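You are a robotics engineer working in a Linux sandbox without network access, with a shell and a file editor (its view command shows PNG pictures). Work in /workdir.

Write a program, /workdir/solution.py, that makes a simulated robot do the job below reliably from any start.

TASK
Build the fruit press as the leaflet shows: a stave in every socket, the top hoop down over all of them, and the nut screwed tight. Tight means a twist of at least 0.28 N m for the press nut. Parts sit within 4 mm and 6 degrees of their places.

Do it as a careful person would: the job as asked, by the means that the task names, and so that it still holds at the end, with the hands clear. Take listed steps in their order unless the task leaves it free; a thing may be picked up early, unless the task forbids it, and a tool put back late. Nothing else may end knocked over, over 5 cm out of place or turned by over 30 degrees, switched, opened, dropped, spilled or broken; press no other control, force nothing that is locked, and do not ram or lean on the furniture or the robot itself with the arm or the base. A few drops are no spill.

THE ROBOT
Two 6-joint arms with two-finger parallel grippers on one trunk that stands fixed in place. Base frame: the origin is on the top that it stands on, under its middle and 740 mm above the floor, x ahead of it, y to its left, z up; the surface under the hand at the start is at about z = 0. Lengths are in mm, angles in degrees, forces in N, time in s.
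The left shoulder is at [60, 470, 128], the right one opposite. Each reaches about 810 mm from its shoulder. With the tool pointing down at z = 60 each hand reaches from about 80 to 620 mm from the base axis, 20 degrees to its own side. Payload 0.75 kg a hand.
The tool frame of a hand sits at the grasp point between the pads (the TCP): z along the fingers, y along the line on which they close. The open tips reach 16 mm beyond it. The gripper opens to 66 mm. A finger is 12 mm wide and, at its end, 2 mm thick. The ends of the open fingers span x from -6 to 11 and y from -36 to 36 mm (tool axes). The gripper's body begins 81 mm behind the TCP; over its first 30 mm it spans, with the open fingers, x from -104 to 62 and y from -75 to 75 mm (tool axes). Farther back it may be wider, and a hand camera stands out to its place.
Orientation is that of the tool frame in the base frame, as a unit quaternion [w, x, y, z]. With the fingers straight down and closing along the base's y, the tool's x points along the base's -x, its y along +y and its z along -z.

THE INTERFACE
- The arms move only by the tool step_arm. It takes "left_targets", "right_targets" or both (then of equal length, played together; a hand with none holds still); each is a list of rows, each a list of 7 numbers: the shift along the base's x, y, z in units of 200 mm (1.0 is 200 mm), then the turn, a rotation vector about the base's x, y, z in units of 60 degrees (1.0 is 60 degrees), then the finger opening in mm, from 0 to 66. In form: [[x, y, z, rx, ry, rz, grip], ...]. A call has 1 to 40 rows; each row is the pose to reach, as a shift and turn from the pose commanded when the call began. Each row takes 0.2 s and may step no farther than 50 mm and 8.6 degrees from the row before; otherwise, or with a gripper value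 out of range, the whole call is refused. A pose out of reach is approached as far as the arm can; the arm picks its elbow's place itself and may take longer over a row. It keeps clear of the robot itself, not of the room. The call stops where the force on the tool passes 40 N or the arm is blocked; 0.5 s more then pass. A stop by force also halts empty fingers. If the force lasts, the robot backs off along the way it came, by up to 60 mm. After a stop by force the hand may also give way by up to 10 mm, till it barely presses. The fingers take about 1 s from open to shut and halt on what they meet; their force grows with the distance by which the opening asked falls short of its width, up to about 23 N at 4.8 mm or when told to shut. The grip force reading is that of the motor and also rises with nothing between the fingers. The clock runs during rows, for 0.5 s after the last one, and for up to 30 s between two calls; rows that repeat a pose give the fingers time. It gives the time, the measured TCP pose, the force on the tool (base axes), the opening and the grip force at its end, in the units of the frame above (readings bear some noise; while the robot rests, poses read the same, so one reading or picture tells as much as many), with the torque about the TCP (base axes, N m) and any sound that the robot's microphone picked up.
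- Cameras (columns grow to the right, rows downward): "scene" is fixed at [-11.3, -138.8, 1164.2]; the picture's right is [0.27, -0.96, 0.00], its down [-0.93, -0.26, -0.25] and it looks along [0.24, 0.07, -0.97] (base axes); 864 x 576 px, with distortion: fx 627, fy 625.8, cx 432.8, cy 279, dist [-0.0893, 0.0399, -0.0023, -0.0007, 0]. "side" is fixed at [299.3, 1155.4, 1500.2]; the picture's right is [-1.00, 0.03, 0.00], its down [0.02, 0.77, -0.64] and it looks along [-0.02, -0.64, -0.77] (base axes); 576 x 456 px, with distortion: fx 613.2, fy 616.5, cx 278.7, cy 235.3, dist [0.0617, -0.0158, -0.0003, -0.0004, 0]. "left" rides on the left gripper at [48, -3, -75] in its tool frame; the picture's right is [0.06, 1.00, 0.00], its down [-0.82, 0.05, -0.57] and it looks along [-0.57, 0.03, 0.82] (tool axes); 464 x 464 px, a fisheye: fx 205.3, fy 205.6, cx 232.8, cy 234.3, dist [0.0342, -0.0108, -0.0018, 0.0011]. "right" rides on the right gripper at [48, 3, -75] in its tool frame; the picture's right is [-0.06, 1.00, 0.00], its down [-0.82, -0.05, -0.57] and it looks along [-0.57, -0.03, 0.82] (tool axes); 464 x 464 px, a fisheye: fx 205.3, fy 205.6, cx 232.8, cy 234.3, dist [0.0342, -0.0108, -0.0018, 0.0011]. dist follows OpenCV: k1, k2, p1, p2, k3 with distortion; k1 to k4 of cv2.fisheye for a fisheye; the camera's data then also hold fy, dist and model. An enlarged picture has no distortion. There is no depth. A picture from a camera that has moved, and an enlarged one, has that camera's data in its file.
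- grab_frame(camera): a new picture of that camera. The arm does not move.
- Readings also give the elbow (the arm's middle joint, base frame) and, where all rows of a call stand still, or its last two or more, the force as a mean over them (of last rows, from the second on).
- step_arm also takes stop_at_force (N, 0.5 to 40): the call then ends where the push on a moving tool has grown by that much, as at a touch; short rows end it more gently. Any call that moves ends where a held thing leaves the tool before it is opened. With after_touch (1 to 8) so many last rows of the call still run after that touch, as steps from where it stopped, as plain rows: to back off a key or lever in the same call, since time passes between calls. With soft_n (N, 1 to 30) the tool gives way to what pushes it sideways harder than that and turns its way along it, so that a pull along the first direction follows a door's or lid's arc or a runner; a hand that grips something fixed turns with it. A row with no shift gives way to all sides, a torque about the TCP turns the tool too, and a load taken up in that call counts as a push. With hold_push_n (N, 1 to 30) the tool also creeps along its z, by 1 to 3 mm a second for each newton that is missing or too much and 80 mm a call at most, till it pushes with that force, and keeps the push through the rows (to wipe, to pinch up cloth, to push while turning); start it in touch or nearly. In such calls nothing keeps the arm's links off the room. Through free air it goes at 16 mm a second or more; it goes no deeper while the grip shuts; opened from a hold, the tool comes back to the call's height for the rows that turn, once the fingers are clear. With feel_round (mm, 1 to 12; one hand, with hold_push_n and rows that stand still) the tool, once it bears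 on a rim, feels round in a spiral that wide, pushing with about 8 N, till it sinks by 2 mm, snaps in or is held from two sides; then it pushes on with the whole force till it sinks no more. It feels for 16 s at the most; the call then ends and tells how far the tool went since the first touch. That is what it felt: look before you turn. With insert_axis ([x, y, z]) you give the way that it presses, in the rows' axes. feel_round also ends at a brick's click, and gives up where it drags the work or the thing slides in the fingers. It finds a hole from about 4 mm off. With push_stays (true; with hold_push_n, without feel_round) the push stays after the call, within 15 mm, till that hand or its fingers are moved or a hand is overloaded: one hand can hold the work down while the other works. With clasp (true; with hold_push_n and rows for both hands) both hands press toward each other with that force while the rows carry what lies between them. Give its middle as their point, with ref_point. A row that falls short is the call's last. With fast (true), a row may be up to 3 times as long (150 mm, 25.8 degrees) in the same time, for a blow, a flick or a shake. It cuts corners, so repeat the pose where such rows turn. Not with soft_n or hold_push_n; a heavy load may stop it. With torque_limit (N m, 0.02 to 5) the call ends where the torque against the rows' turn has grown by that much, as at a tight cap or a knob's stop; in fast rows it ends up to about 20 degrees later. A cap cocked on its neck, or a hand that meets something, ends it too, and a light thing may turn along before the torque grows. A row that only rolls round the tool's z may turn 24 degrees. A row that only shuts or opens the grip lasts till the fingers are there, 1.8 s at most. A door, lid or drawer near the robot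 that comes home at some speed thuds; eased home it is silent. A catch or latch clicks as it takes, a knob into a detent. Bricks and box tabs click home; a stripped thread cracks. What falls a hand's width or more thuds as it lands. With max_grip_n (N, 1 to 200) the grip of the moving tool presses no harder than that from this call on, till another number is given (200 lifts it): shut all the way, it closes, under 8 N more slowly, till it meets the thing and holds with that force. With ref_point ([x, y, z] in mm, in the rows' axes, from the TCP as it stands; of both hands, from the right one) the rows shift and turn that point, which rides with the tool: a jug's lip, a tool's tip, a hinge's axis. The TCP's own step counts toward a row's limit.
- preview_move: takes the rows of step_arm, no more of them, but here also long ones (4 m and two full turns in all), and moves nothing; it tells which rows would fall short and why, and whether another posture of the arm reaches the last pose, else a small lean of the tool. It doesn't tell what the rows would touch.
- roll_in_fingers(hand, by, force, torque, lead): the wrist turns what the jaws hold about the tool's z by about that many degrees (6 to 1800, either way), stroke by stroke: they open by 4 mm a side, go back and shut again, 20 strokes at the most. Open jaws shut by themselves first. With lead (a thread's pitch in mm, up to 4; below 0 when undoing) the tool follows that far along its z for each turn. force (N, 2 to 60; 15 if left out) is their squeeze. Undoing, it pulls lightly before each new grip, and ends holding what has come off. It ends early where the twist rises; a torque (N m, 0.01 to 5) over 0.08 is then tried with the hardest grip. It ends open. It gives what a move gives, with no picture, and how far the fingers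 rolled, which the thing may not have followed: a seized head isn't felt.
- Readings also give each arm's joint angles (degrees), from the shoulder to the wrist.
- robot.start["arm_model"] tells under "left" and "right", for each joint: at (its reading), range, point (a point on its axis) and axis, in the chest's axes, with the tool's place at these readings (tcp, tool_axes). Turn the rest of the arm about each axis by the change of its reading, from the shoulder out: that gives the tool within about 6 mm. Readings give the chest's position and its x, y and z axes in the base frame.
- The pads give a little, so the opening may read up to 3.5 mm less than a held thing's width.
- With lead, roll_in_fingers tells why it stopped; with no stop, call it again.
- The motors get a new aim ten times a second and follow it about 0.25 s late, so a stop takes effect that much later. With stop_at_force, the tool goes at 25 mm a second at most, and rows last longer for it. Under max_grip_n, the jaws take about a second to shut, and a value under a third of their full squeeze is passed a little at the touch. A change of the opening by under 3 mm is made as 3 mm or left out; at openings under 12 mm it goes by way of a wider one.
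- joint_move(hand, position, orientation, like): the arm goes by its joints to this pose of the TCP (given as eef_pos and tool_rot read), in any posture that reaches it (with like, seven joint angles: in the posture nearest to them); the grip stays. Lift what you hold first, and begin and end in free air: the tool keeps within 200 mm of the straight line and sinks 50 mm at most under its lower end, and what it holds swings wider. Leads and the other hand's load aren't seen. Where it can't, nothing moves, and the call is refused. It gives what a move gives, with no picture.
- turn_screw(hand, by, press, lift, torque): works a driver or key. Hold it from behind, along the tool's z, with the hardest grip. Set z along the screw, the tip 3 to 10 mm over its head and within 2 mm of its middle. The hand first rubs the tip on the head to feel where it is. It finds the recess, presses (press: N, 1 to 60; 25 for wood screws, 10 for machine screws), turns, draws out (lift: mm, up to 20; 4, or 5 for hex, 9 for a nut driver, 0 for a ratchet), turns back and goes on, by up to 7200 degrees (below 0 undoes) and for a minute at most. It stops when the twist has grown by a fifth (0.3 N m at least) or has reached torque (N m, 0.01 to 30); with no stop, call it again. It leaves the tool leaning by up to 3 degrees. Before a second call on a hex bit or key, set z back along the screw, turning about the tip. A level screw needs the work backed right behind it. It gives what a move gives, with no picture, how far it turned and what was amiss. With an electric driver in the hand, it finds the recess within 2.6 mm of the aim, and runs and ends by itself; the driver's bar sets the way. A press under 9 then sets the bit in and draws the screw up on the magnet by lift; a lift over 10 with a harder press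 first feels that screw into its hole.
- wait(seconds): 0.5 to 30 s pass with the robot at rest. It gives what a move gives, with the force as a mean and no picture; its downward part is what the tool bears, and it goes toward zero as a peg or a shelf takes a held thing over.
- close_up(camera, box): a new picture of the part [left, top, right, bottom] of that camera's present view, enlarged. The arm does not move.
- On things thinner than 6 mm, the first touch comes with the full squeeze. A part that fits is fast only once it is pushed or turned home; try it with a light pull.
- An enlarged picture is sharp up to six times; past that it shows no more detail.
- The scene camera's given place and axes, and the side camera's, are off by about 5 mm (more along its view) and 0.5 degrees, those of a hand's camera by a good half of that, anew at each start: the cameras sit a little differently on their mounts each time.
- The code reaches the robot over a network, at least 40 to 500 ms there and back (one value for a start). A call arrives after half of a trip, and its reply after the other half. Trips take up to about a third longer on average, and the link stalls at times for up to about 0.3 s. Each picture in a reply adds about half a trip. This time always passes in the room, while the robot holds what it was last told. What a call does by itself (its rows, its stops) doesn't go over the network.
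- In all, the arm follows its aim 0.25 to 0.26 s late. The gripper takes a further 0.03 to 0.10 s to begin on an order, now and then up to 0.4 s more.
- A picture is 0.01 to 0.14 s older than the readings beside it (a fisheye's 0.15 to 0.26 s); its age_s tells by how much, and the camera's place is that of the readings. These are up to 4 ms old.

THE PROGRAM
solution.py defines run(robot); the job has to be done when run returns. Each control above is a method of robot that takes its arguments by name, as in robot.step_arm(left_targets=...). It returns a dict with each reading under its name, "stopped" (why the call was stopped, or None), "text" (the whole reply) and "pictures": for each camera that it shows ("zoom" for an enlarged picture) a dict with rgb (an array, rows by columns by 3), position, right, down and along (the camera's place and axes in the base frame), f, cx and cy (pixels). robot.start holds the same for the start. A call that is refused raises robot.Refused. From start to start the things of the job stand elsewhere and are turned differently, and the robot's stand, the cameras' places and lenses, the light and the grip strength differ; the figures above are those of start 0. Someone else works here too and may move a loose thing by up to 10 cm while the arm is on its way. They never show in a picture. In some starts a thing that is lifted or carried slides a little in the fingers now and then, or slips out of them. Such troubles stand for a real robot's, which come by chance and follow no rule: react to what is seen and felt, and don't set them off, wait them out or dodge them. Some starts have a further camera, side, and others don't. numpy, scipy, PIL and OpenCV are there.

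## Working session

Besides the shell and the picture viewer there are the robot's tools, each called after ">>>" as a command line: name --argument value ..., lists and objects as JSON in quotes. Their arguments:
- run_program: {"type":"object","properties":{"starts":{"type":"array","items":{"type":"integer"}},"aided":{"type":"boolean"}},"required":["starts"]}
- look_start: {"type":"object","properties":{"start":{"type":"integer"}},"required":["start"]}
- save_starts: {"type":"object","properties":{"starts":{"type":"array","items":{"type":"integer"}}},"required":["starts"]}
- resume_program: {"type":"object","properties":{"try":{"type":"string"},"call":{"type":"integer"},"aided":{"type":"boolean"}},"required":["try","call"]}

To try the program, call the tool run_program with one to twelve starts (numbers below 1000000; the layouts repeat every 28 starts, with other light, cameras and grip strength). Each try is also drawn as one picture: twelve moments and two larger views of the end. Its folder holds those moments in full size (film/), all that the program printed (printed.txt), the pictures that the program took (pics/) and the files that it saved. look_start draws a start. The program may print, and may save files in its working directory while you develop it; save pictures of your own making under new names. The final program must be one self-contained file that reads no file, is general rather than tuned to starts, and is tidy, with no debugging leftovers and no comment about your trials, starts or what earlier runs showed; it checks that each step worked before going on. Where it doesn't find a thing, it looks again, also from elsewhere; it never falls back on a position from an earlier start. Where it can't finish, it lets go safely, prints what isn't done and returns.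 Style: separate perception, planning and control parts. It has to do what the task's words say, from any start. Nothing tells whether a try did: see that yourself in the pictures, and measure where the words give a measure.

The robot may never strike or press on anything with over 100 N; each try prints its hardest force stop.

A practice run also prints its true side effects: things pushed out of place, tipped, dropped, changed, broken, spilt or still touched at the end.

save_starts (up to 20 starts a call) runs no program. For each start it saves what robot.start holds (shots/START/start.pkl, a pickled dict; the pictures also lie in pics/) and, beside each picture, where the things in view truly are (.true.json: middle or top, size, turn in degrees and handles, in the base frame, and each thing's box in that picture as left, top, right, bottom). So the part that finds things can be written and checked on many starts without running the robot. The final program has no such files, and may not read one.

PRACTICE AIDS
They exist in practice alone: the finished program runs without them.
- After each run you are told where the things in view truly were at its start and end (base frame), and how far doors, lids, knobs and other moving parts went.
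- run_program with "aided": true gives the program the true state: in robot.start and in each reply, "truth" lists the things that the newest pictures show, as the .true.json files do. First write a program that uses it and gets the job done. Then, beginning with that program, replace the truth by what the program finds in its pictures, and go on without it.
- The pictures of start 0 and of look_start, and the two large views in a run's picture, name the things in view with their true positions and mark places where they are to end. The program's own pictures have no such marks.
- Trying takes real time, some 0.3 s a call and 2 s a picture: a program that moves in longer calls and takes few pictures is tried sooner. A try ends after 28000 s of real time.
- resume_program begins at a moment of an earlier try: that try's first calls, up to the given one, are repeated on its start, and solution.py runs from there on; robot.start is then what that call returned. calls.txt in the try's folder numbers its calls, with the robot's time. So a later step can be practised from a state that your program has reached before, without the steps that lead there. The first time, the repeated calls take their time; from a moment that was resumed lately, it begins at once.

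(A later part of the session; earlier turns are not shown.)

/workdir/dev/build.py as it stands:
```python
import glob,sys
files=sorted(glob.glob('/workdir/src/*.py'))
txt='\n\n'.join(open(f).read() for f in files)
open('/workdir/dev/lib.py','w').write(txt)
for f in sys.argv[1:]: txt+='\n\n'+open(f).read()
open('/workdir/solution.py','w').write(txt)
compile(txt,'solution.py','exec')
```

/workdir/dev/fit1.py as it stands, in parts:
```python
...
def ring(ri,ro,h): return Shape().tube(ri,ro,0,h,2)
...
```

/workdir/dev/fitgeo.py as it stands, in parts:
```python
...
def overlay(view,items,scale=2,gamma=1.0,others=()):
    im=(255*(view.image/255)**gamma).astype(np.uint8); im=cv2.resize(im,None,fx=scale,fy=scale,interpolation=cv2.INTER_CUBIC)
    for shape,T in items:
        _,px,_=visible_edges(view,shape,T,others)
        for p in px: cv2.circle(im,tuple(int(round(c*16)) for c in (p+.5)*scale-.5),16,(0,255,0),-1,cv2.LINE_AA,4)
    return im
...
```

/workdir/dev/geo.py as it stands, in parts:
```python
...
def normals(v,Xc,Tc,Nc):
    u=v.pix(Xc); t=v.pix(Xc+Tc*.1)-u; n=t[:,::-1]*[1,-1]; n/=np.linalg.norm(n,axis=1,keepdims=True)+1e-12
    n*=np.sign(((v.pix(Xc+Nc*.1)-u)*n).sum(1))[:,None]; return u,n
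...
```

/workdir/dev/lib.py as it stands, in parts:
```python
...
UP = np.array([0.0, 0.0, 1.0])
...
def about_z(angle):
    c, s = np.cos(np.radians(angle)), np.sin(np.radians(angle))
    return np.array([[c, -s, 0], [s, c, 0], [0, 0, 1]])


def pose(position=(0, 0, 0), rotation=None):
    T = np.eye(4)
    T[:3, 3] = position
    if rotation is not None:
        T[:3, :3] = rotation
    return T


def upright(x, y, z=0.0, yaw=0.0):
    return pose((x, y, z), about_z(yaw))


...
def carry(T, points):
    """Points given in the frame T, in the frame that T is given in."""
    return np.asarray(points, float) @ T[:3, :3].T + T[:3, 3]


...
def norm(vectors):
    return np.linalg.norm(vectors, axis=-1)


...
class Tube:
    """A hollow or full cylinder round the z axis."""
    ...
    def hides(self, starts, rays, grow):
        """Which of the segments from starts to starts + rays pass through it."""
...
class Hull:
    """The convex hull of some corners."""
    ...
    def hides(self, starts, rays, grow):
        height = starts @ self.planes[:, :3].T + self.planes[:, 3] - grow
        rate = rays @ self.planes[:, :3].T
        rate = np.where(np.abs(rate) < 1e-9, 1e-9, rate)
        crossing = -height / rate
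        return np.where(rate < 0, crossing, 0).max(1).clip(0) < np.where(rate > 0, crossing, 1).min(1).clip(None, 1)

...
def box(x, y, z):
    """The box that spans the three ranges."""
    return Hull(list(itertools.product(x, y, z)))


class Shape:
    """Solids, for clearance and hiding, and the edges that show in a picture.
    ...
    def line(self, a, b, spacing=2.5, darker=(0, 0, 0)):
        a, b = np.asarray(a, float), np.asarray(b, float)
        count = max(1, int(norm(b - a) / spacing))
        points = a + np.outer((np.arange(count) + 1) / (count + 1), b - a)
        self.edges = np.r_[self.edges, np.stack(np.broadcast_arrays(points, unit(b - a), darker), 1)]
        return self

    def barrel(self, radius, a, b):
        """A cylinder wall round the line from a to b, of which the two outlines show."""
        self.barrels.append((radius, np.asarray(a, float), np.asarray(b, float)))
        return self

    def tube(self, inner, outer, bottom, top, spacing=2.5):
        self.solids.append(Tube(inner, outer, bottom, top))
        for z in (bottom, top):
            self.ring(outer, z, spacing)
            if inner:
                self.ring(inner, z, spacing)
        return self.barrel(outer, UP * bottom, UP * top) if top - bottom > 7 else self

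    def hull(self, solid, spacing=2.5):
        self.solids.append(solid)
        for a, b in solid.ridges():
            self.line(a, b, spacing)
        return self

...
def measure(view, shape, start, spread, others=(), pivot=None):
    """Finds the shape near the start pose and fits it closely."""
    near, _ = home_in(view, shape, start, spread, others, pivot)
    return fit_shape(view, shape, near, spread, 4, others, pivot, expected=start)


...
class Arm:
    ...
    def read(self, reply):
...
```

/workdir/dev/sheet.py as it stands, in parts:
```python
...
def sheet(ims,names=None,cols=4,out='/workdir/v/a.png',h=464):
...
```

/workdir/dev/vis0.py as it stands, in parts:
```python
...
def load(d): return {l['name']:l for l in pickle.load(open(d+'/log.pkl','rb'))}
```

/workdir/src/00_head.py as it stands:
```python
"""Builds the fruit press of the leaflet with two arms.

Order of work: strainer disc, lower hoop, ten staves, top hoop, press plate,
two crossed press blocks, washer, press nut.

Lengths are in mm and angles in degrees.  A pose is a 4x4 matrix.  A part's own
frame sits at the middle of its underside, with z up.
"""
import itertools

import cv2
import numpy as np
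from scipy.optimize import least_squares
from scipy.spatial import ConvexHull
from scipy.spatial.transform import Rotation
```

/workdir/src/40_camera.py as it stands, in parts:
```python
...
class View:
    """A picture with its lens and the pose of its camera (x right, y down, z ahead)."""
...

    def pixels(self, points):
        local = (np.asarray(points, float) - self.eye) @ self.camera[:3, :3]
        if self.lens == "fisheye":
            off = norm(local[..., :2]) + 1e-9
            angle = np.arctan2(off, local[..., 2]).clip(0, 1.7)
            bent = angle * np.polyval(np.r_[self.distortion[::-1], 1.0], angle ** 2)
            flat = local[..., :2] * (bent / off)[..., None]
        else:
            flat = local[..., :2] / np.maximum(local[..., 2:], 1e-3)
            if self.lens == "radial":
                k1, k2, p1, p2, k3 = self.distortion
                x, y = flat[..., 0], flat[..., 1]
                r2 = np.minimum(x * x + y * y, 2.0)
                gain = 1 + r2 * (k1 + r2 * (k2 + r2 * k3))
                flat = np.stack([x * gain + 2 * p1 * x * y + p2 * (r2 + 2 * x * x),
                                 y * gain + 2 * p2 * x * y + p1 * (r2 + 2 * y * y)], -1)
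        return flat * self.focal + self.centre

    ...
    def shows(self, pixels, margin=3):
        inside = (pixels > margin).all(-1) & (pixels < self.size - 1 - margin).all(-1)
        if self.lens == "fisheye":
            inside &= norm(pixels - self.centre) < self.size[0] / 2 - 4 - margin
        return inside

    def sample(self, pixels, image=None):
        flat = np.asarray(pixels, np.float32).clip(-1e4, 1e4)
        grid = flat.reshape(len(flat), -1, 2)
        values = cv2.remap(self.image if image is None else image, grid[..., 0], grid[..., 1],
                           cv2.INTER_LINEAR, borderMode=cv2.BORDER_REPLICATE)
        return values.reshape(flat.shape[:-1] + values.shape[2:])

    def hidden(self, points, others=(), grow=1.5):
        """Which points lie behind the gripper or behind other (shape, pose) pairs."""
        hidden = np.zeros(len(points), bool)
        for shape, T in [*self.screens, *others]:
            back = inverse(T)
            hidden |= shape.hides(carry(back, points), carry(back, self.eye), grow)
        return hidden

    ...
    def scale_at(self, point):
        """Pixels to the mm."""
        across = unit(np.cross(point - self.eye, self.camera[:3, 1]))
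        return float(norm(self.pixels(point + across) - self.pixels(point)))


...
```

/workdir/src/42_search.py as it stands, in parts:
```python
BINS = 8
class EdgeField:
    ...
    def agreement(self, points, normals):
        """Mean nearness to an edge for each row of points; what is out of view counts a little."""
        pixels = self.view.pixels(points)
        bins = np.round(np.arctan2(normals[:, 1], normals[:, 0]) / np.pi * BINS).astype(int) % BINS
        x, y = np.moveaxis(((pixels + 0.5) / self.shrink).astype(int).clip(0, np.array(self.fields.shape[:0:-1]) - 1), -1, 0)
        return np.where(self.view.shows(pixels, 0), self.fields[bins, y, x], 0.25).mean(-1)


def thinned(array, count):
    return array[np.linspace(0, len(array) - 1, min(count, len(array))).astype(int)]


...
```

View /workdir/v/a.png

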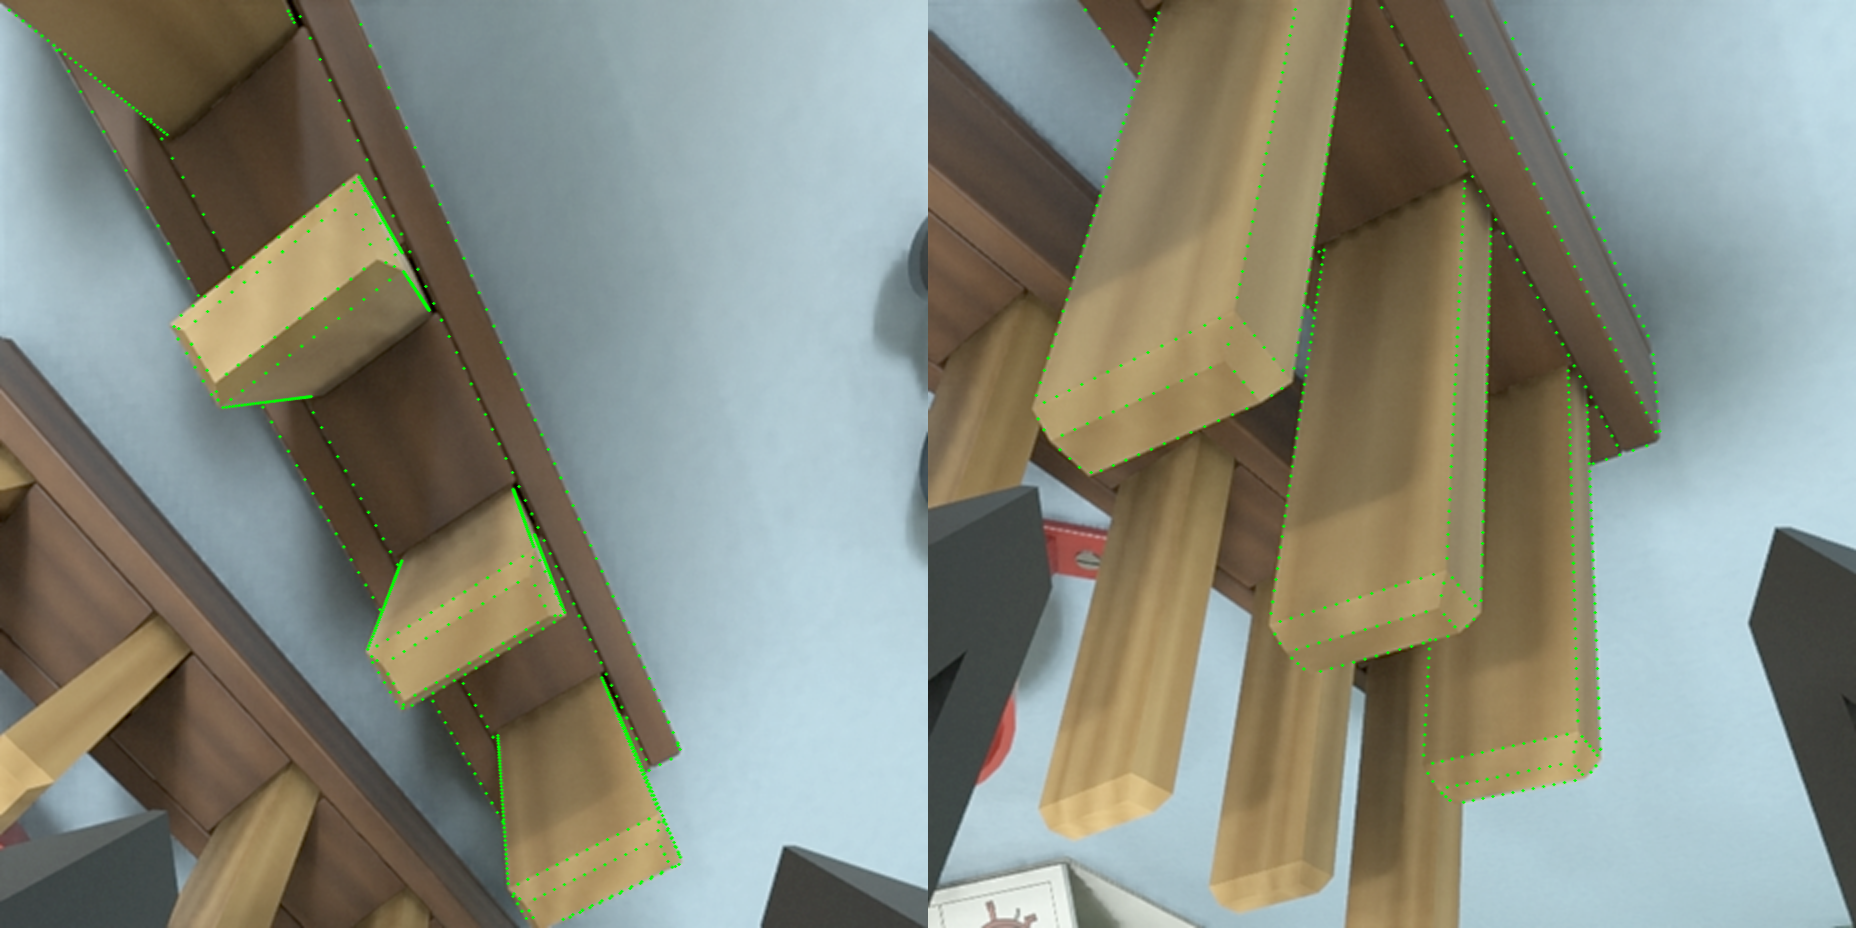

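```bash
cd /workdir && cat > src/20_parts.py <<'EOF'
# =============================================================================
# The things, with their measures
# =============================================================================

FLOOR, SOCKET_TOP, COLLAR_TOP, RIM_TOP, SPINDLE_TOP = 31.0, 51.0, 58.0, 45.8, 186.0
STAVE_LENGTH, STAVE_CIRCLE = 110.0, 58.0
RACK_FLOOR, RACK_TOP, RACK_PITCH = 6.0, 30.0, 45.0


def circle(radius, z, count=12, x=0.0):
    angles = np.arange(count) * 2 * np.pi / count
    return np.stack([x + radius * np.cos(angles), radius * np.sin(angles), 0 * angles + z], 1)


def press_shape():
    """The pan with its collar, its ten sockets and the spindle."""
    shape = Shape(Tube(0, 101.2, 26, FLOOR), Tube(98.1, 101.2, 26, RIM_TOP), Tube(72.4, 75, FLOOR, COLLAR_TOP),
                  Tube(0, 6, FLOOR, SPINDLE_TOP))
    shape.ring(101.2, RIM_TOP, 4).ring(98.1, RIM_TOP, 4, darker=-1)
    shape.ring(75, COLLAR_TOP, 4, darker=1).ring(72.4, COLLAR_TOP, 4, darker=-1)
    for k in range(10):
        R = about_z(36 * k)
        for radius, side in ((49.7, -1), (52.1, 1)):
            shape.line(R @ (radius, -15, SOCKET_TOP + 1), R @ (radius, 15, SOCKET_TOP + 1), 4, side * R[:, 0])
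        for side in (-1, 1):
            shape.line(R @ (52.6, 14.5 * side, SOCKET_TOP), R @ (64.4, 14.5 * side, SOCKET_TOP), 2.5, -side * R[:, 1])
    return shape.barrel(6, UP * (SPINDLE_TOP - 38), UP * (SPINDLE_TOP - 2))


def stave_solid(x=0.0, z=0.0):
    levels = ((0, 2), (4, 0), (STAVE_LENGTH - 4, 0), (STAVE_LENGTH, 2))
    return Hull([(x + i * (5 - cut), j * (14 - cut), z + level) for i in (-1, 1) for j in (-1, 1) for level, cut in levels])


def rack_shape(filled):
    shape = Shape().hull(box((-112, 112), (-24, 24), (0, RACK_TOP)), 4)
    for k in range(-2, 3) if filled else ():
        shape.hull(stave_solid(RACK_PITCH * k, RACK_FLOOR), 4)
    return shape


def nut_shape():
    shape = Shape().tube(6.45, 16, 0, 22, 1.5)
    for side in (-1, 1):
        x = 43.0 * side
        shape.solids += [Hull([(a * side, *p[:2] + (0, 16)) for a in (15, 38) for p in circle(4.7, 0)]),
                         Hull(np.r_[circle(5, 8, x=x), circle(8.5, 13, x=x), circle(8.5, 19, x=x), circle(5, 24, x=x)])]
        shape.barrel(4.8, (17 * side, 0, 16), (34 * side, 0, 16))
        shape.ring(8.5, 13, 2, x=x).ring(8.5, 19, 2, x=x).ring(5, 24, 2, x=x)
    return shape


def finger_shape(width):
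    """Both fingers in the tool's frame, with the edges of their ends."""
    shape = Shape()
    for side in (-1, 1):
        def at(x, out, z):
            return x, side * (width / 2 + out), z

        levels = ((16, -1.6, 8.5, 0, 1.7), (-36, -20, 22, 4, 25.5), (-52, -27, 31, 7, 29), (-76, -19, 25, 7, 29))
        shape.solids.append(Hull([at(x, out, z) for z, *xs, inner, outer in levels for x in xs for out in (inner, outer)]))
        shape.line(at(-1.6, 0, 16), at(8.5, 0, 16), 0.5)
        shape.line(at(-1.6, 0, 16), at(-15.3, 3.9, -24), 1.5).line(at(8.5, 1.7, 16), at(16.8, 19.4, -24), 1.5)
    return shape


class Kind:
    """A kind of thing: its shape, the turn after which it looks the same (0 if round) and its colour.

    The colour is given as ranges of warmth, greenness and lightness against the
    table's, and shows at the face points.
    """

    def __init__(self, name, shape, period, faces, colour):
        self.name, self.shape, self.period, self.faces, self.colour = name, shape, period, np.asarray(faces, float), colour


RED = OAK = WALNUT = BLACK = STEEL = BRASS = None

PRESS = Kind("press", press_shape(), 36, np.r_[circle(87, FLOOR), circle(68, SOCKET_TOP)], RED)
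RACK = Kind("rack", rack_shape(True), 180, [(RACK_PITCH * k, y, 116) for k in range(-2, 3) for y in (-6, 6)], OAK)
EMPTY_RACK = Kind("rack", rack_shape(False), 180, [(x, y, RACK_TOP) for x in (-70, 25, 70) for y in (-19, 19)], WALNUT)
STRAINER = Kind("strainer disc", Shape().tube(6.75, 46, 0, 3, 2).tube(6.75, 14, 3, 15, 1.5), 0, circle(35, 3), STEEL)
LOWER_HOOP = Kind("lower hoop", Shape().tube(65.35, 68.5, 0, 20), 0, circle(67, 20, 24), BLACK)
STAVE = Kind("stave", Shape().hull(stave_solid(), 2), 180, [(0, y, STAVE_LENGTH) for y in (-8, 0, 8)], OAK)
TOP_HOOP = Kind("top hoop", Shape(Tube(48.5, 68.3, 0, 19), Tube(46.8, 70, 0, 2)).ring(48.7, 19).ring(68.1, 19).ring(70, 0),
                0, circle(58, 19), RED)
PLATE = Kind("press plate", Shape().tube(7.1, 45, 0, 12, 2).tube(7.1, 21, 12, 25, 1.5), 0, circle(35, 12), OAK)
BLOCK = Kind("press block", Shape().hull(box((-34, 34), (-20, 20), (0, 39)), 2).ring(7.1, 39, 1.5), 180,
             [(x, y, 39) for x in (-27, -15, 15, 27) for y in (-13, 13)], WALNUT)
WASHER = Kind("washer", Shape().tube(6.75, 19, 0, 9, 1.5), 0, circle(13, 9), BRASS)
NUT = Kind("press nut", nut_shape(), 180, np.r_[circle(11, 22, 4), [(x, 0, 22) for x in (-43, -26, 26, 43)]], BLACK)
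EOF
python3 dev/build.py; cd dev; cat > colstat.py <<'EOF'
from fitgeo import *; import pickle,json,glob
K={'strainer disc':STRAINER,'lower hoop':LOWER_HOOP,'top hoop':TOP_HOOP,'press plate':PLATE,'press block':BLOCK}
def feats(rgb,table):
    l=np.log((rgb+6)/(table+6)); return np.stack([l[...,0]-l[...,2],l[...,1]-(l[...,0]+l[...,2])/2,l.mean(-1)],-1)
S={}; ims=[]
for s in range(28):
    st=pickle.load(open('/workdir/shots/%d/start.pkl'%s,'rb')); v=View(st['pictures']['scene']); tr=json.load(open(glob.glob('/workdir/shots/%d/pics/*scene*.true.json'%s)[0]))['things']
    g=np.stack(np.meshgrid(np.arange(0,600,15),np.arange(-600,600,15),[0]),-1).reshape(-1,3); c=v.sample(v.pixels(g)); c=c[c[:,2]>c[:,0]]; table=np.median(c,0)
    out=[]
    for t in tr:
        if t['name'] in K:
            k=K[t['name']]; T=upright(*t['centre'][:2],0,t['yaw']); f=measure(v,k.shape,T,[.3,.3,1.5,6,6,3]); out.append((k.shape,f.pose))
            if f.support>.5: S.setdefault(k.name,[]).append(np.r_[np.median(feats(v.sample(v.pixels(carry(f.pose,k.faces))),table),0),f.support,(f.pose[:2,3]-T[:2,3])])
            else: print(s,k.name,'support %.2f'%f.support)
    print(s,table,'scale %.2f'%v.scale_at(np.array([300,0,0])))
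for k,a in S.items(): a=np.array(a); print(k,len(a),'\n',np.percentile(a,[0,10,50,90,100],axis=0).T)
EOF
python3 colstat.py
```

```text
0 [170.5  190.01 195.56] scale 0.52
1 [123.47 139.5  140.68] scale 0.44
2 [137.38 151.73 153.32] scale 0.55
3 [126.72 156.8  179.84] scale 0.55
4 [164.   170.07 168.48] scale 0.56
5 [152.56 164.15 165.41] scale 0.45
6 [146.38 158.26 159.62] scale 0.36
7 lower hoop support 0.39
7 [157.69 175.53 172.34] scale 0.57
8 [157.67 167.75 169.8 ] scale 0.45
9 [134.24 151.16 157.88] scale 0.55
10 press plate support 0.49
10 [191.44 212.89 221.  ] scale 0.49
11 [154.1  171.26 173.58] scale 0.44
12 [150.74 160.8  162.99] scale 0.56
13 [181.56 198.47 204.58] scale 0.51
14 [172.57 189.41 198.22] scale 0.41
15 press block support 0.32
15 [172.16 188.02 182.43] scale 0.57
16 [133.82 148.57 151.05] scale 0.45
17 top hoop support 0.44
17 [174.   188.62 186.55] scale 0.51
18 [152.2  161.14 165.87] scale 0.47
19 [137.97 147.71 147.93] scale 0.48
20 [179.66 201.26 201.07] scale 0.56
21 [143.93 155.78 156.87] scale 0.53
22 [145.21 163.33 171.25] scale 0.54
23 press plate support 0.22
23 [189.04 196.78 190.97] scale 0.59
24 [156.58 164.13 160.36] scale 0.51
25 [184.88 201.32 207.62] scale 0.55
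26 [167.66 170.75 168.52] scale 0.55
27 [178.37 197.47 196.86] scale 0.47
strainer disc 28 
 [[  0.23   0.24   0.3    0.32   0.34]
 [ -0.02  -0.02  -0.01   0.01   0.03]
 [ -1.01  -0.58  -0.37  -0.07   0.05]
 [  0.85   0.92   0.95   0.98   1.  ]
 [-17.76  -5.54   0.22   9.69  16.19]
 [-20.34  -8.33  -0.26   9.41  16.25]]
lower hoop 27 
 [[ -0.02   0.01   0.05   0.18   0.21]
 [ -0.01  -0.    -0.     0.02   0.03]
 [ -1.26  -1.21  -1.03  -0.66  -0.53]
 [  0.52   0.59   0.71   0.82   0.93]
 [-14.69  -9.62   1.3    9.    13.65]
 [-18.13 -10.63   0.94  10.23  21.31]]
top hoop 27 
 [[  0.26   1.22   1.36   1.43   1.54]
 [ -0.51  -0.49  -0.47  -0.4   -0.02]
 [ -1.17  -1.04  -0.88  -0.8   -0.75]
 [  0.5    0.76   0.84   0.91   1.  ]
 [-18.01  -8.52   0.04  12.21  19.19]
 [-20.29  -8.11   0.93   9.63  15.01]]
press plate 26 
 [[  0.73   0.77   0.8    0.83   0.87]
 [  0.04   0.06   0.06   0.07   0.08]
 [ -0.65  -0.37  -0.19  -0.12  -0.07]
 [  0.76   0.87   0.93   0.98   1.  ]
 [-16.08  -4.87   1.09  11.22  17.95]
 [-19.7   -8.59   0.82  10.35  15.47]]
press block 55 
 [[  0.52   0.71   0.82   0.89   0.92]
 [ -0.08  -0.07  -0.06  -0.04  -0.02]
 [ -1.17  -0.86  -0.76  -0.6   -0.51]
 [  0.69   0.85   0.93   1.     1.  ]
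 [-19.29  -7.88   1.39  11.65  18.37]
 [-20.48  -7.95   0.23   8.67  16.14]]
```

```bash
cd /workdir/dev && python3 - <<'EOF'
import pickle; from sheet import sheet
ims=[];N=[]
for s in (0,3,6,10,17,23):
    st=pickle.load(open('/workdir/shots/%d/start.pkl'%s,'rb')); ims.append(st['pictures']['scene']['rgb']); N.append(s)
sheet(ims,N,2,h=576)
ims=[];N=[]
for s in range(28):
    st=pickle.load(open('/workdir/shots/%d/start.pkl'%s,'rb'))
    if 'side' in st['pictures'] and len(ims)<3: ims.append(st['pictures']['side']['rgb']); N.append(s)
sheet(ims,N,3,out='/workdir/v/b.png',h=456)
EOF
```

```text
(no output)
```

View /workdir/v/a.png

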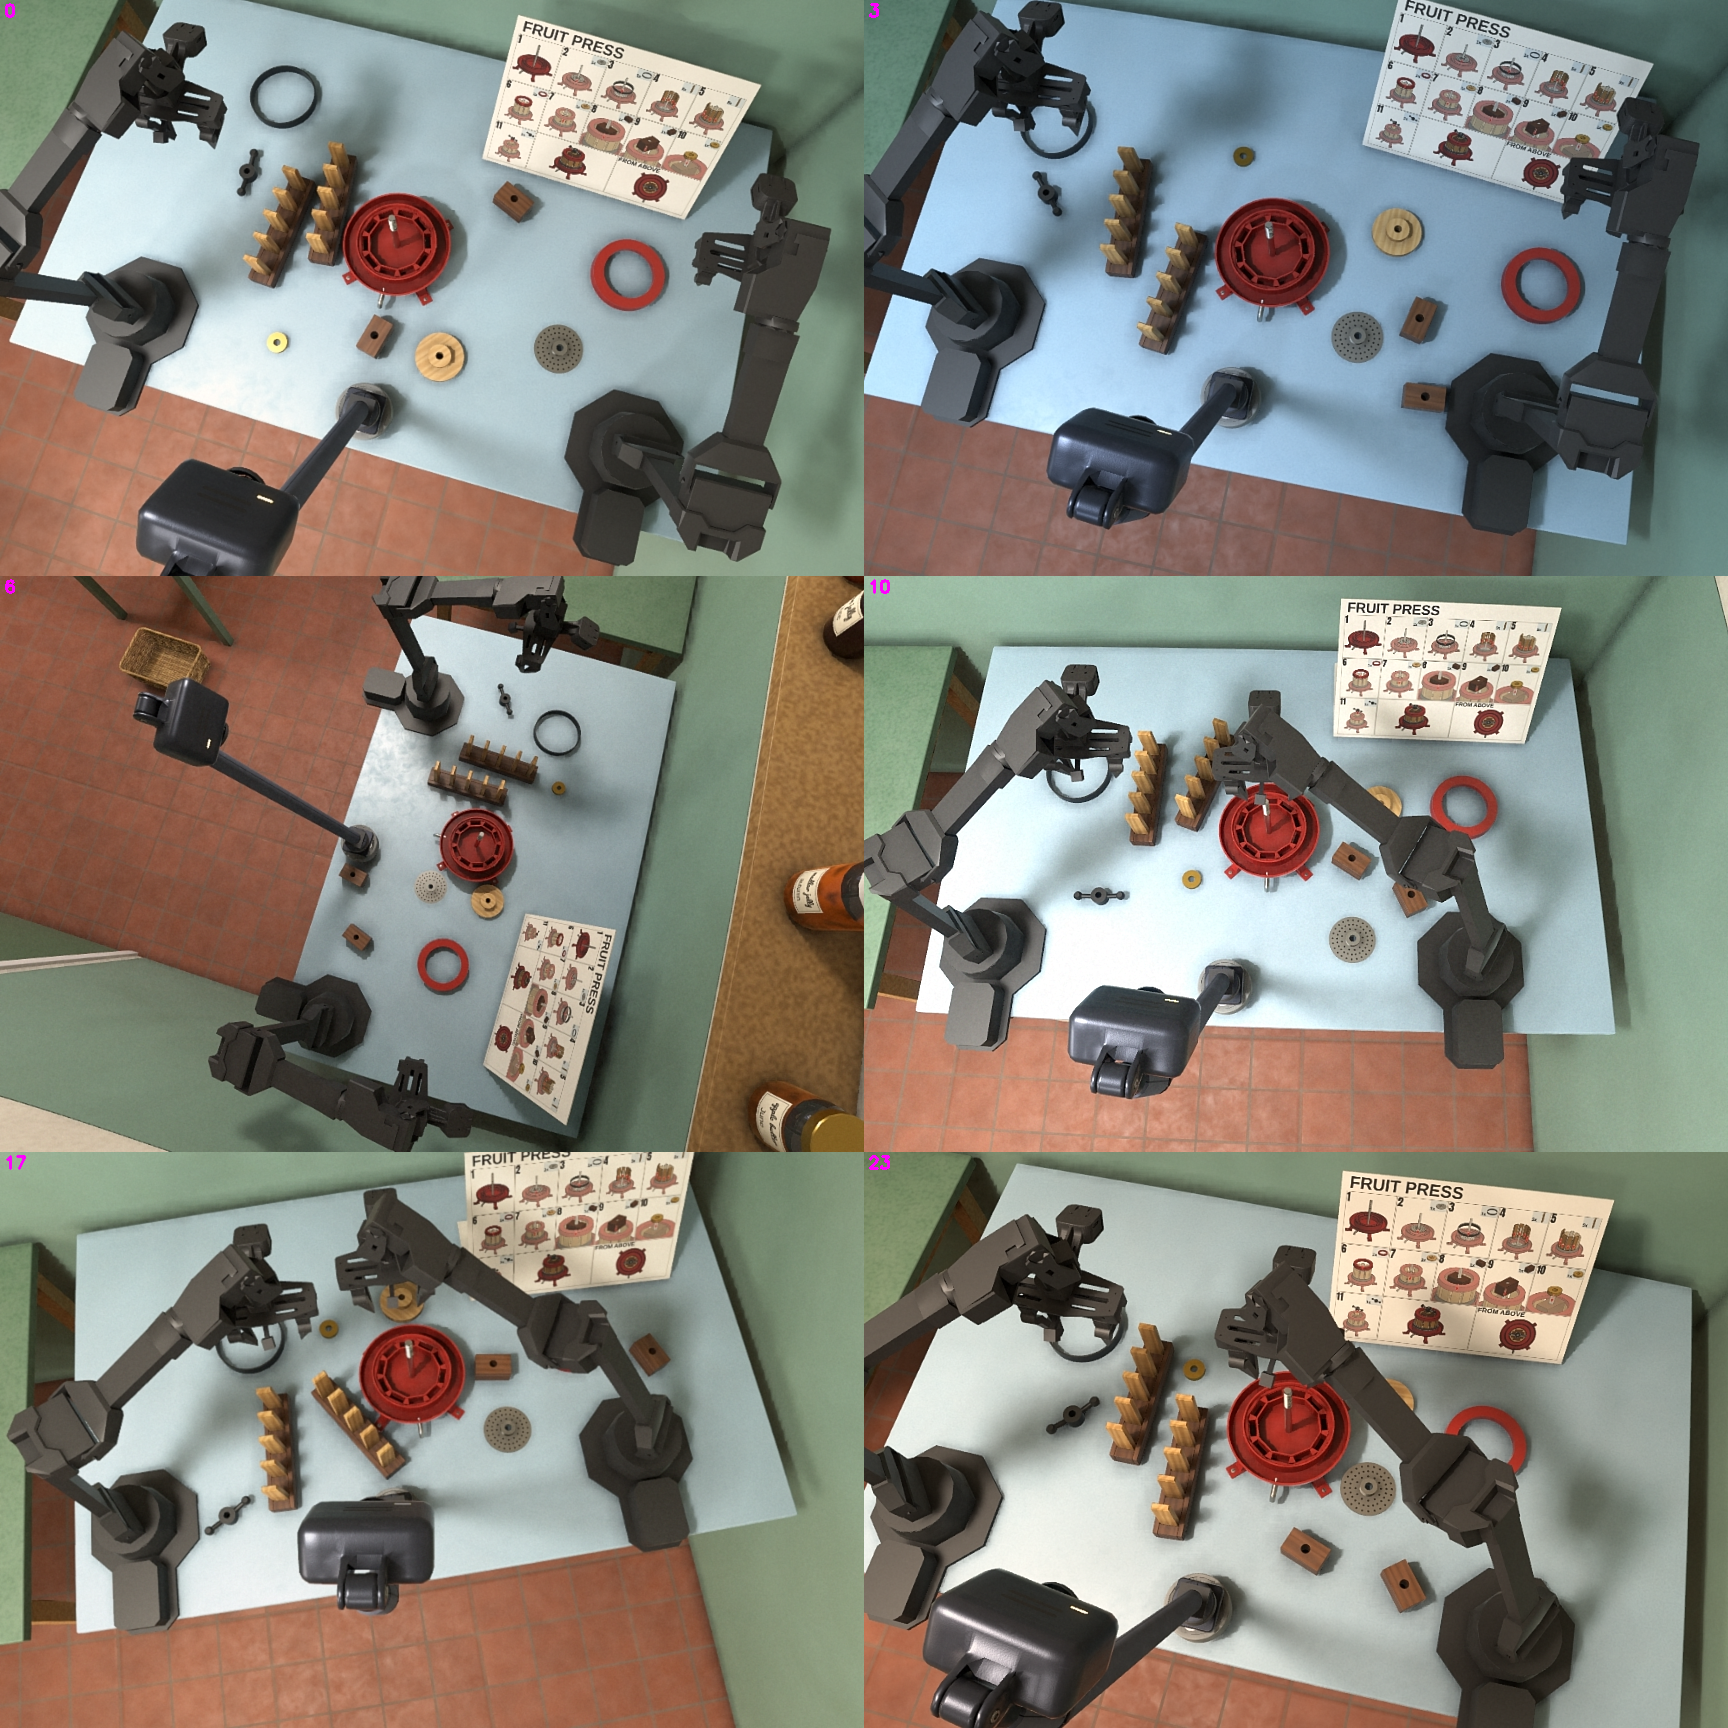

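View /workdir/v/b.png

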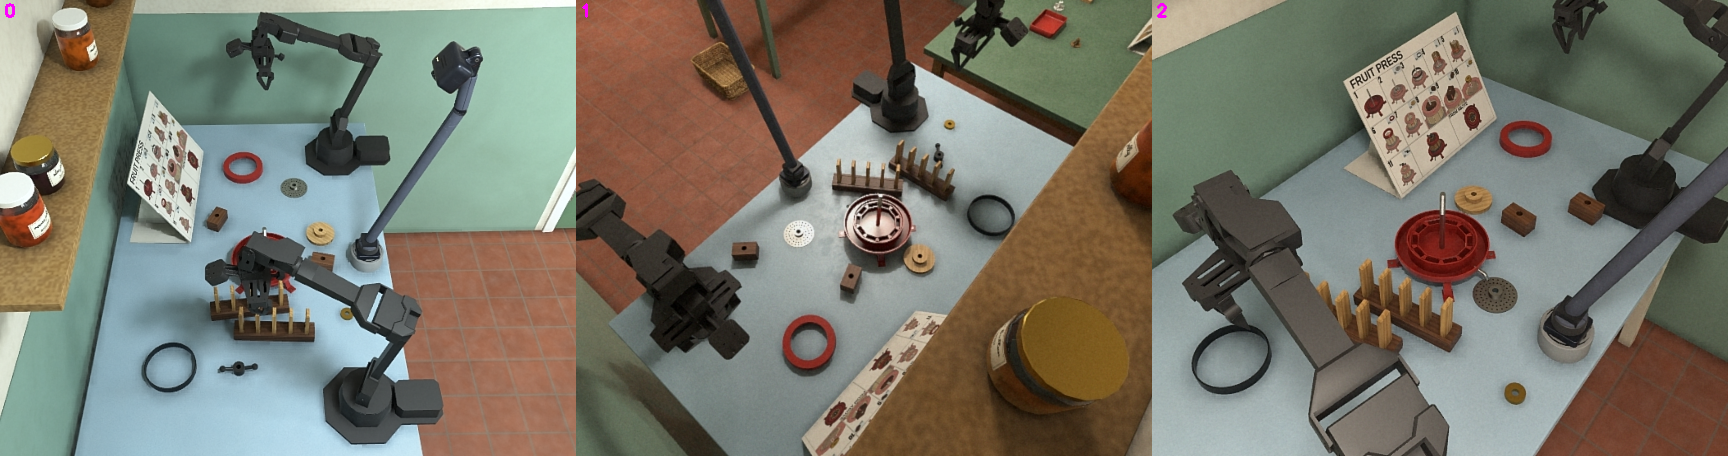

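```bash
cd /workdir/dev && python3 - <<'EOF'
from fitgeo import *; import pickle
st=pickle.load(open('/workdir/shots/0/start.pkl','rb')); a=View(st['pictures']['scene']); b=View(st['pictures']['side'])
def tri(pa,pb,x0): return least_squares(lambda X:np.r_[a.pixels(X)-pa,b.pixels(X)-pb],x0)
for n,pa,pb in [('bl',(483,158),(190,241)),('br',(688,218),(203,153)),('tl',(517,15),(127,181)),('tr',(761,81),(150,91)),('mast',(363,408),(366,250)),('masttop',(270,500),(462,108))]:
    r=tri(pa,pb,[400,-200,100]); print(n,r.x,r.fun)
def onz2(v,p,z): return least_squares(lambda X:v.pixels(np.r_[X,z])-p,[300,0]).x
print('foot',onz2(b,(131,241),0),'table corners',onz2(a,(773,128),0),onz2(a,(10,343),0),onz2(b,(374,124),0),onz2(b,(134,124),0))
print('armbase',[onz2(a,p,10) for p in [(637,391),(683,430),(590,397),(566,436),(578,480)]])
print('mastbase',[onz2(a,p,45) for p in [(394,412),(366,437),(367,383)]], 'legs',[onz2(a,p,5) for p in [(427,305),(343,277),(381,307)]])
EOF
```

```text
bl [546.66 -86.64  -3.73] [ 0.18 -0.28  0.46  0.25]
br [ 538.79 -518.54  -18.82] [-0.8   1.16 -2.14 -1.39]
tl [692.62 -87.83 262.54] [ 0.45 -0.67  1.08  0.85]
tr [ 681.27 -507.34  264.5 ] [-0.8   1.07 -1.97 -1.9 ]
mast [ 2.95 -5.97 35.44] [-0.04  0.07 -0.14 -0.02]
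masttop [-115.11   -9.49  566.05] [ -4.02   7.37 -22.22   0.21]
foot [732.99 -89.49] table corners [ 783.23 -656.87] [-73.77 691.69] [-104.34 -631.91] [ 792.73 -653.93]
armbase [array([ 168.25, -478.46]), array([ 121.14, -575.67]), array([ 134.53, -396.44]), array([  54.63, -369.93]), array([ -14.84, -408.74])]
mastbase [array([ 11.37, -61.57]), array([-43.51, -26.96]), array([46.91, -0.96])] legs [array([220.31, -61.65]), array([228.99, 107.91]), array([192.84,  20.8 ])]
```

```bash
cd /workdir && python3 - <<'EOF'
s=open('src/20_parts.py').read()
s=s.replace("RED = OAK = WALNUT = BLACK = STEEL = BRASS = None",'''RED = (0.9, 2.0), (-0.75, -0.25), (-2.0, -0.3)
OAK = (0.6, 1.1), (0.0, 0.13), (-0.8, 0.2)
WALNUT = (0.5, 1.05), (-0.14, 0.0), (-1.6, -0.45)
BLACK = (-0.15, 0.35), (-0.08, 0.08), (-3.0, -0.55)
STEEL = (0.12, 0.45), (-0.08, 0.08), (-1.2, 0.4)
BRASS = (0.4, 1.8), (0.12, 0.45), (-1.1, 0.4)
PAPER = (0.15, 0.5), (-0.08, 0.08), (-0.45, 0.6)''')
s+='''LEAFLET = Kind("leaflet", leaflet_shape(), 360, [(0.47 * a, y, 0.88 * a) for a in (8, 289) for y in (-200, -100, 0, 100, 200)], PAPER)
'''
s=s.replace('''def finger_shape(width):''','''def leaflet_shape():
    corners = [(0, -210, 0), (0, 210, 0), (140, 210, 262), (140, -210, 262)]
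    shape = Shape(Hull(corners + [(188, -210, 0), (188, 210, 0)]))
    for a, b in zip(corners, corners[1:] + corners[:1]):
        shape.line(a, b, 10)
    return shape


def finger_shape(width):''')
open('src/20_parts.py','w').write(s)
s=open('src/42_search.py').read()
s=s.replace('''        bins = np.round(np.arctan2(normals[:, 1], normals[:, 0]) / np.pi * BINS).astype(int) % BINS''','''        bins = np.round(np.arctan2(normals[..., 1], normals[..., 0]) / np.pi * BINS).astype(int) % BINS''')
s+='''

def table_grid(x_range, y_range, step):
    x, y = np.meshgrid(np.arange(*x_range, step), np.arange(*y_range, step))
    return np.stack([x.ravel(), y.ravel(), 0.0 * x.ravel()], 1)


def table_colour(view):
    """The usual colour of the table top in this picture."""
    pixels = view.pixels(table_grid((0, 600), (-600, 600), 12))
    colours = view.sample(pixels[view.shows(pixels)])
    warmth = np.log((colours[:, 0] + 6) / (colours[:, 2] + 6))
    colours = colours[warmth <= np.median(warmth)]
    return np.median(colours[colours.sum(1) >= np.percentile(colours.sum(1), 30)], axis=0)


def likeness(colours, table, ranges):
    """From 0 to 1: how well colours fall into ranges of warmth, greenness and lightness."""
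    red, green, blue = np.moveaxis(np.log((colours + 6) / (table + 6)), -1, 0)
    features = red - blue, green - (red + blue) / 2, (red + green + blue) / 3
    outside = sum((np.maximum(np.maximum(low - value, value - high), 0) / slack) ** 2
                  for value, (low, high), slack in zip(features, ranges, (0.12, 0.04, 0.2)))
    return np.exp(-0.5 * outside)


def colour_match(view, kind, T):
    points = carry(T, kind.faces)
    pixels = view.pixels(points)
    seen = view.shows(pixels) & ~view.hidden(points)
    return float(likeness(view.sample(pixels[seen]), view.table, kind.colour).mean()) if seen.any() else 0.0


def sweep(view, kind, x_range, y_range, count=5):
    """The likeliest poses of a thing that stands on the table within these ranges."""
    edges = kind.shape.edges
    for eye in circle(400, 1000, 4):
        edges = edges[~kind.shape.hides(edges[:, 0], eye, -0.25)]
    edges = thinned(edges, 60)
    size = norm(edges[:, 0, :2]).max()
    step = float(np.clip(size / 18, 2.5, 9))
    places = table_grid(x_range, y_range, step)
    alike = likeness(view.image, view.table, kind.colour).astype(np.float32)
    scale = view.scale_at(places.mean(0))
    field = view.field(step * scale / 1.5)
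    near = cv2.dilate(cv2.blur(alike, (2, 2)), np.ones((int(2 * norm(kind.faces[:, :2]).min() * scale) + 3,) * 2))
    pixels = view.pixels(places + UP * kind.faces[:, 2].mean())
    places = places[view.shows(pixels) & (view.sample(pixels, near) > 0.4)]
    found = []
    for yaw in np.arange(0, kind.period or 1, np.degrees(1.5 * step / size)) if len(places) else ():
        R = about_z(yaw)
        colour = view.sample(view.pixels(places[:, None] + kind.faces @ R.T), alike).mean(1)
        likely = np.flatnonzero(colour > 0.4)
        points = places[likely, None] + edges[:, 0] @ R.T
        along = view.pixels(points + edges[:, 1] @ R.T) - view.pixels(points)
        scores = field.agreement(points, along[..., ::-1] * [1, -1]) * np.sqrt(colour[likely])
        found += [(scores[i], *places[likely[i], :2], yaw) for i in np.argsort(-scores)[:200]]
    peaks = []
    for _, x, y, yaw in sorted(found, reverse=True):
        if len(peaks) < count and all(norm(T[:2, 3] - (x, y)) > 0.3 * size for T in peaks):
            peaks.append(upright(x, y, 0, yaw))
    return peaks


def find_all(view, kind, x_range, y_range, others=()):
    """Poses at which the picture shows such a thing on the table, with a score each, the surest first."""
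    found = []
    for T in sweep(view, kind, x_range, y_range):
        fit = measure(view, kind.shape, T, (0.4, 0.4, 3, 3, 3, 3), others)
        found.append((fit.support * np.sqrt(colour_match(view, kind, fit.pose)), fit.pose))
    return sorted(found, key=lambda pair: -pair[0])
'''
open('src/42_search.py','w').write(s)
s=open('src/40_camera.py').read()
s=s.replace('''    def pixels(self, points):''','''    @functools.cached_property
    def table(self):
        return table_colour(self)

    def pixels(self, points):''')
s=s.replace('''        grid = flat.reshape(len(flat), -1, 2)
        values = cv2.remap(self.image if image is None else image, grid[..., 0], grid[..., 1],
                           cv2.INTER_LINEAR, borderMode=cv2.BORDER_REPLICATE)
        return values.reshape(flat.shape[:-1] + values.shape[2:])''','''        count = flat.size // 2
        grid = np.resize(flat, (count // 512 + 1, 512, 2))
        values = cv2.remap(self.image if image is None else image, grid, None, cv2.INTER_LINEAR, borderMode=cv2.BORDER_REPLICATE)
        return values.reshape(-1, *values.shape[2:])[:count].reshape(flat.shape[:-1] + values.shape[2:])''')
open('src/40_camera.py','w').write(s)
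s=open('src/00_head.py').read().replace("import itertools","import functools\nimport itertools"); open('src/00_head.py','w').write(s)
EOF
python3 dev/build.py; cd dev; cat > tfind.py <<'EOF'
from fitgeo import *; import pickle,json,glob,time
KS=[PRESS,LEAFLET,RACK,STRAINER,LOWER_HOOP,TOP_HOOP,PLATE,BLOCK,WASHER,NUT]
ims=[];N=[]; OUT={}
for s in map(int,sys.argv[1:]):
    st=pickle.load(open('/workdir/shots/%d/start.pkl'%s,'rb')); v=View(st['pictures']['scene']); tr=json.load(open(glob.glob('/workdir/shots/%d/pics/*scene*.true.json'%s)[0]))['things']
    items=[]; t0=time.time(); line='%2d'%s
    for k in KS:
        f=find_all(v,k,(-100,760),(-720,720)); n=2 if k in(RACK,BLOCK) else 1; OUT[s,k.name]=f
        g=[]
        for sc,T in f:
            if all(norm(T[:2,3]-U[:2,3])>(55 if k is RACK else 20) for _,U in g): g.append((sc,T))
        items+=[(k.shape,T) for sc,T in g[:n]]
        tt=[t for t in tr if t['name']==k.name]; bad=tt and any(min(norm(np.array(t['centre'][:2])-T[:2,3]) for t in tt)>30 for sc,T in g[:n])
        line+=' %s:%s%s'%(k.name.split()[-1][:4],'/'.join('%d'%(sc*100) for sc,T in g[:n+1]),'!' if bad else '')
    print(line,'%.0fs'%(time.time()-t0)); ims.append(overlay(v,items,1)); N.append(s)
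pickle.dump((ims,N,OUT),open('/tmp/find_%s.pkl'%sys.argv[1],'wb'))
EOF
export OMP_NUM_THREADS=1 OPENBLAS_NUM_THREADS=1; (python3 tfind.py $(seq 0 13) > /tmp/a.txt 2>&1 &  python3 tfind.py $(seq 14 27) > /tmp/b.txt 2>&1; wait); cat /tmp/a.txt /tmp/b.txt
```

```text
Still running in the background as job /tmp/bash_jobs.1000/77ec1c151bf5 (pid 2933).
```

```bash
cat /tmp/a.txt /tmp/b.txt; ps aux | grep tfind | head; free -m
```

```text
agent     2964  0.0  0.0   4320  2624 ?        S    07:54   0:00 grep tfind
               total        used        free      shared  buff/cache   available
Mem:            3984        1236        2777          13         190        2748
Swap:              0           0           0
```

```bash
pkill -f tfind.py; cd /workdir/dev; export OMP_NUM_THREADS=1 OPENBLAS_NUM_THREADS=1; timeout 300 python3 -m cProfile -s cumtime tfind.py 0 2>&1 | head -40 | cut -c1-160
```

```text
 0 pres:97/33 leaf:94/64 rack:91/90 disc:96/73 hoop:76/57 hoop:83/71 plat:98/41 bloc:92/87/69 wash:97/38 nut:94/64 76s
         969626 function calls (953373 primitive calls) in 76.266 seconds

   Ordered by: cumulative time

   ncalls  tottime  percall  cumtime  percall filename:lineno(function)
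    513/1    0.005    0.000   76.267   76.267 {built-in method builtins.exec}
        1    0.001    0.001   76.267   76.267 tfind.py:1(<module>)
       10    0.007    0.001   75.561    7.556 lib.py:763(find_all)
       10    7.151    0.715   71.654    7.165 lib.py:732(sweep)
     2773   48.386    0.017   50.045    0.018 lib.py:494(pixels)
      339    6.241    0.018   32.322    0.095 lib.py:655(agreement)
      612    1.460    0.002    6.862    0.011 lib.py:517(shows)
    12211    6.021    0.000    6.021    0.000 {method 'reduce' of 'numpy.ufunc' objects}
     1224    0.005    0.000    5.402    0.004 {method 'all' of 'numpy.ndarray' objects}
     1324    0.003    0.000    5.397    0.004 _methods.py:66(_all)
       50    0.001    0.000    3.889    0.078 lib.py:696(measure)
       50    0.382    0.008    3.405    0.068 lib.py:667(home_in)
     1735    0.005    0.000    1.781    0.001 {method 'clip' of 'numpy.ndarray' objects}
     1745    1.769    0.001    1.776    0.001 _methods.py:98(_clip)
       71    0.003    0.000    1.668    0.023 __init__.py:1(<module>)
     3675    1.636    0.000    1.643    0.000 shape_base.py:380(stack)
     2560    0.818    0.000    0.818    0.000 {method 'astype' of 'numpy.ndarray' objects}
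      750    0.013    0.000    0.655    0.001 lib.py:523(sample)
    631/1    0.003    0.000    0.633    0.633 <frozen importlib._bootstrap>:1349(_find_and_load)
    629/1    0.002    0.000    0.633    0.633 <frozen importlib._bootstrap>:1304(_find_and_load_unlocked)
    602/1    0.002    0.000    0.633    0.633 <frozen importlib._bootstrap>:911(_load_unlocked)
    492/1    0.001    0.000    0.633    0.633 <frozen importlib._bootstrap_external>:1017(exec_module)
   1480/3    0.006    0.000    0.633    0.211 <frozen importlib._bootstrap>:480(_call_with_frames_removed)
        1    0.000    0.000    0.632    0.632 fitgeo.py:1(<module>)
        1    0.000    0.000    0.617    0.617 lib.py:1(<module>)
     1134    0.004    0.000    0.496    0.000 {method 'mean' of 'numpy.ndarray' objects}
     1136    0.050    0.000    0.491    0.000 _methods.py:117(_mean)
       50    0.044    0.001    0.483    0.010 lib.py:593(fit_shape)
       60    0.001    0.000    0.409    0.007 lib.py:538(field)
        4    0.049    0.012    0.408    0.102 lib.py:635(__init__)
      750    0.371    0.000    0.371    0.000 {remap}
   499/98    0.001    0.000    0.334    0.003 {built-in method builtins.__import__}
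  501/229    0.001    0.000    0.325    0.001 <frozen importlib._bootstrap>:1398(_handle_fromlist)
      182    0.050    0.000    0.310    0.002 lib.py:565(contrast)
```

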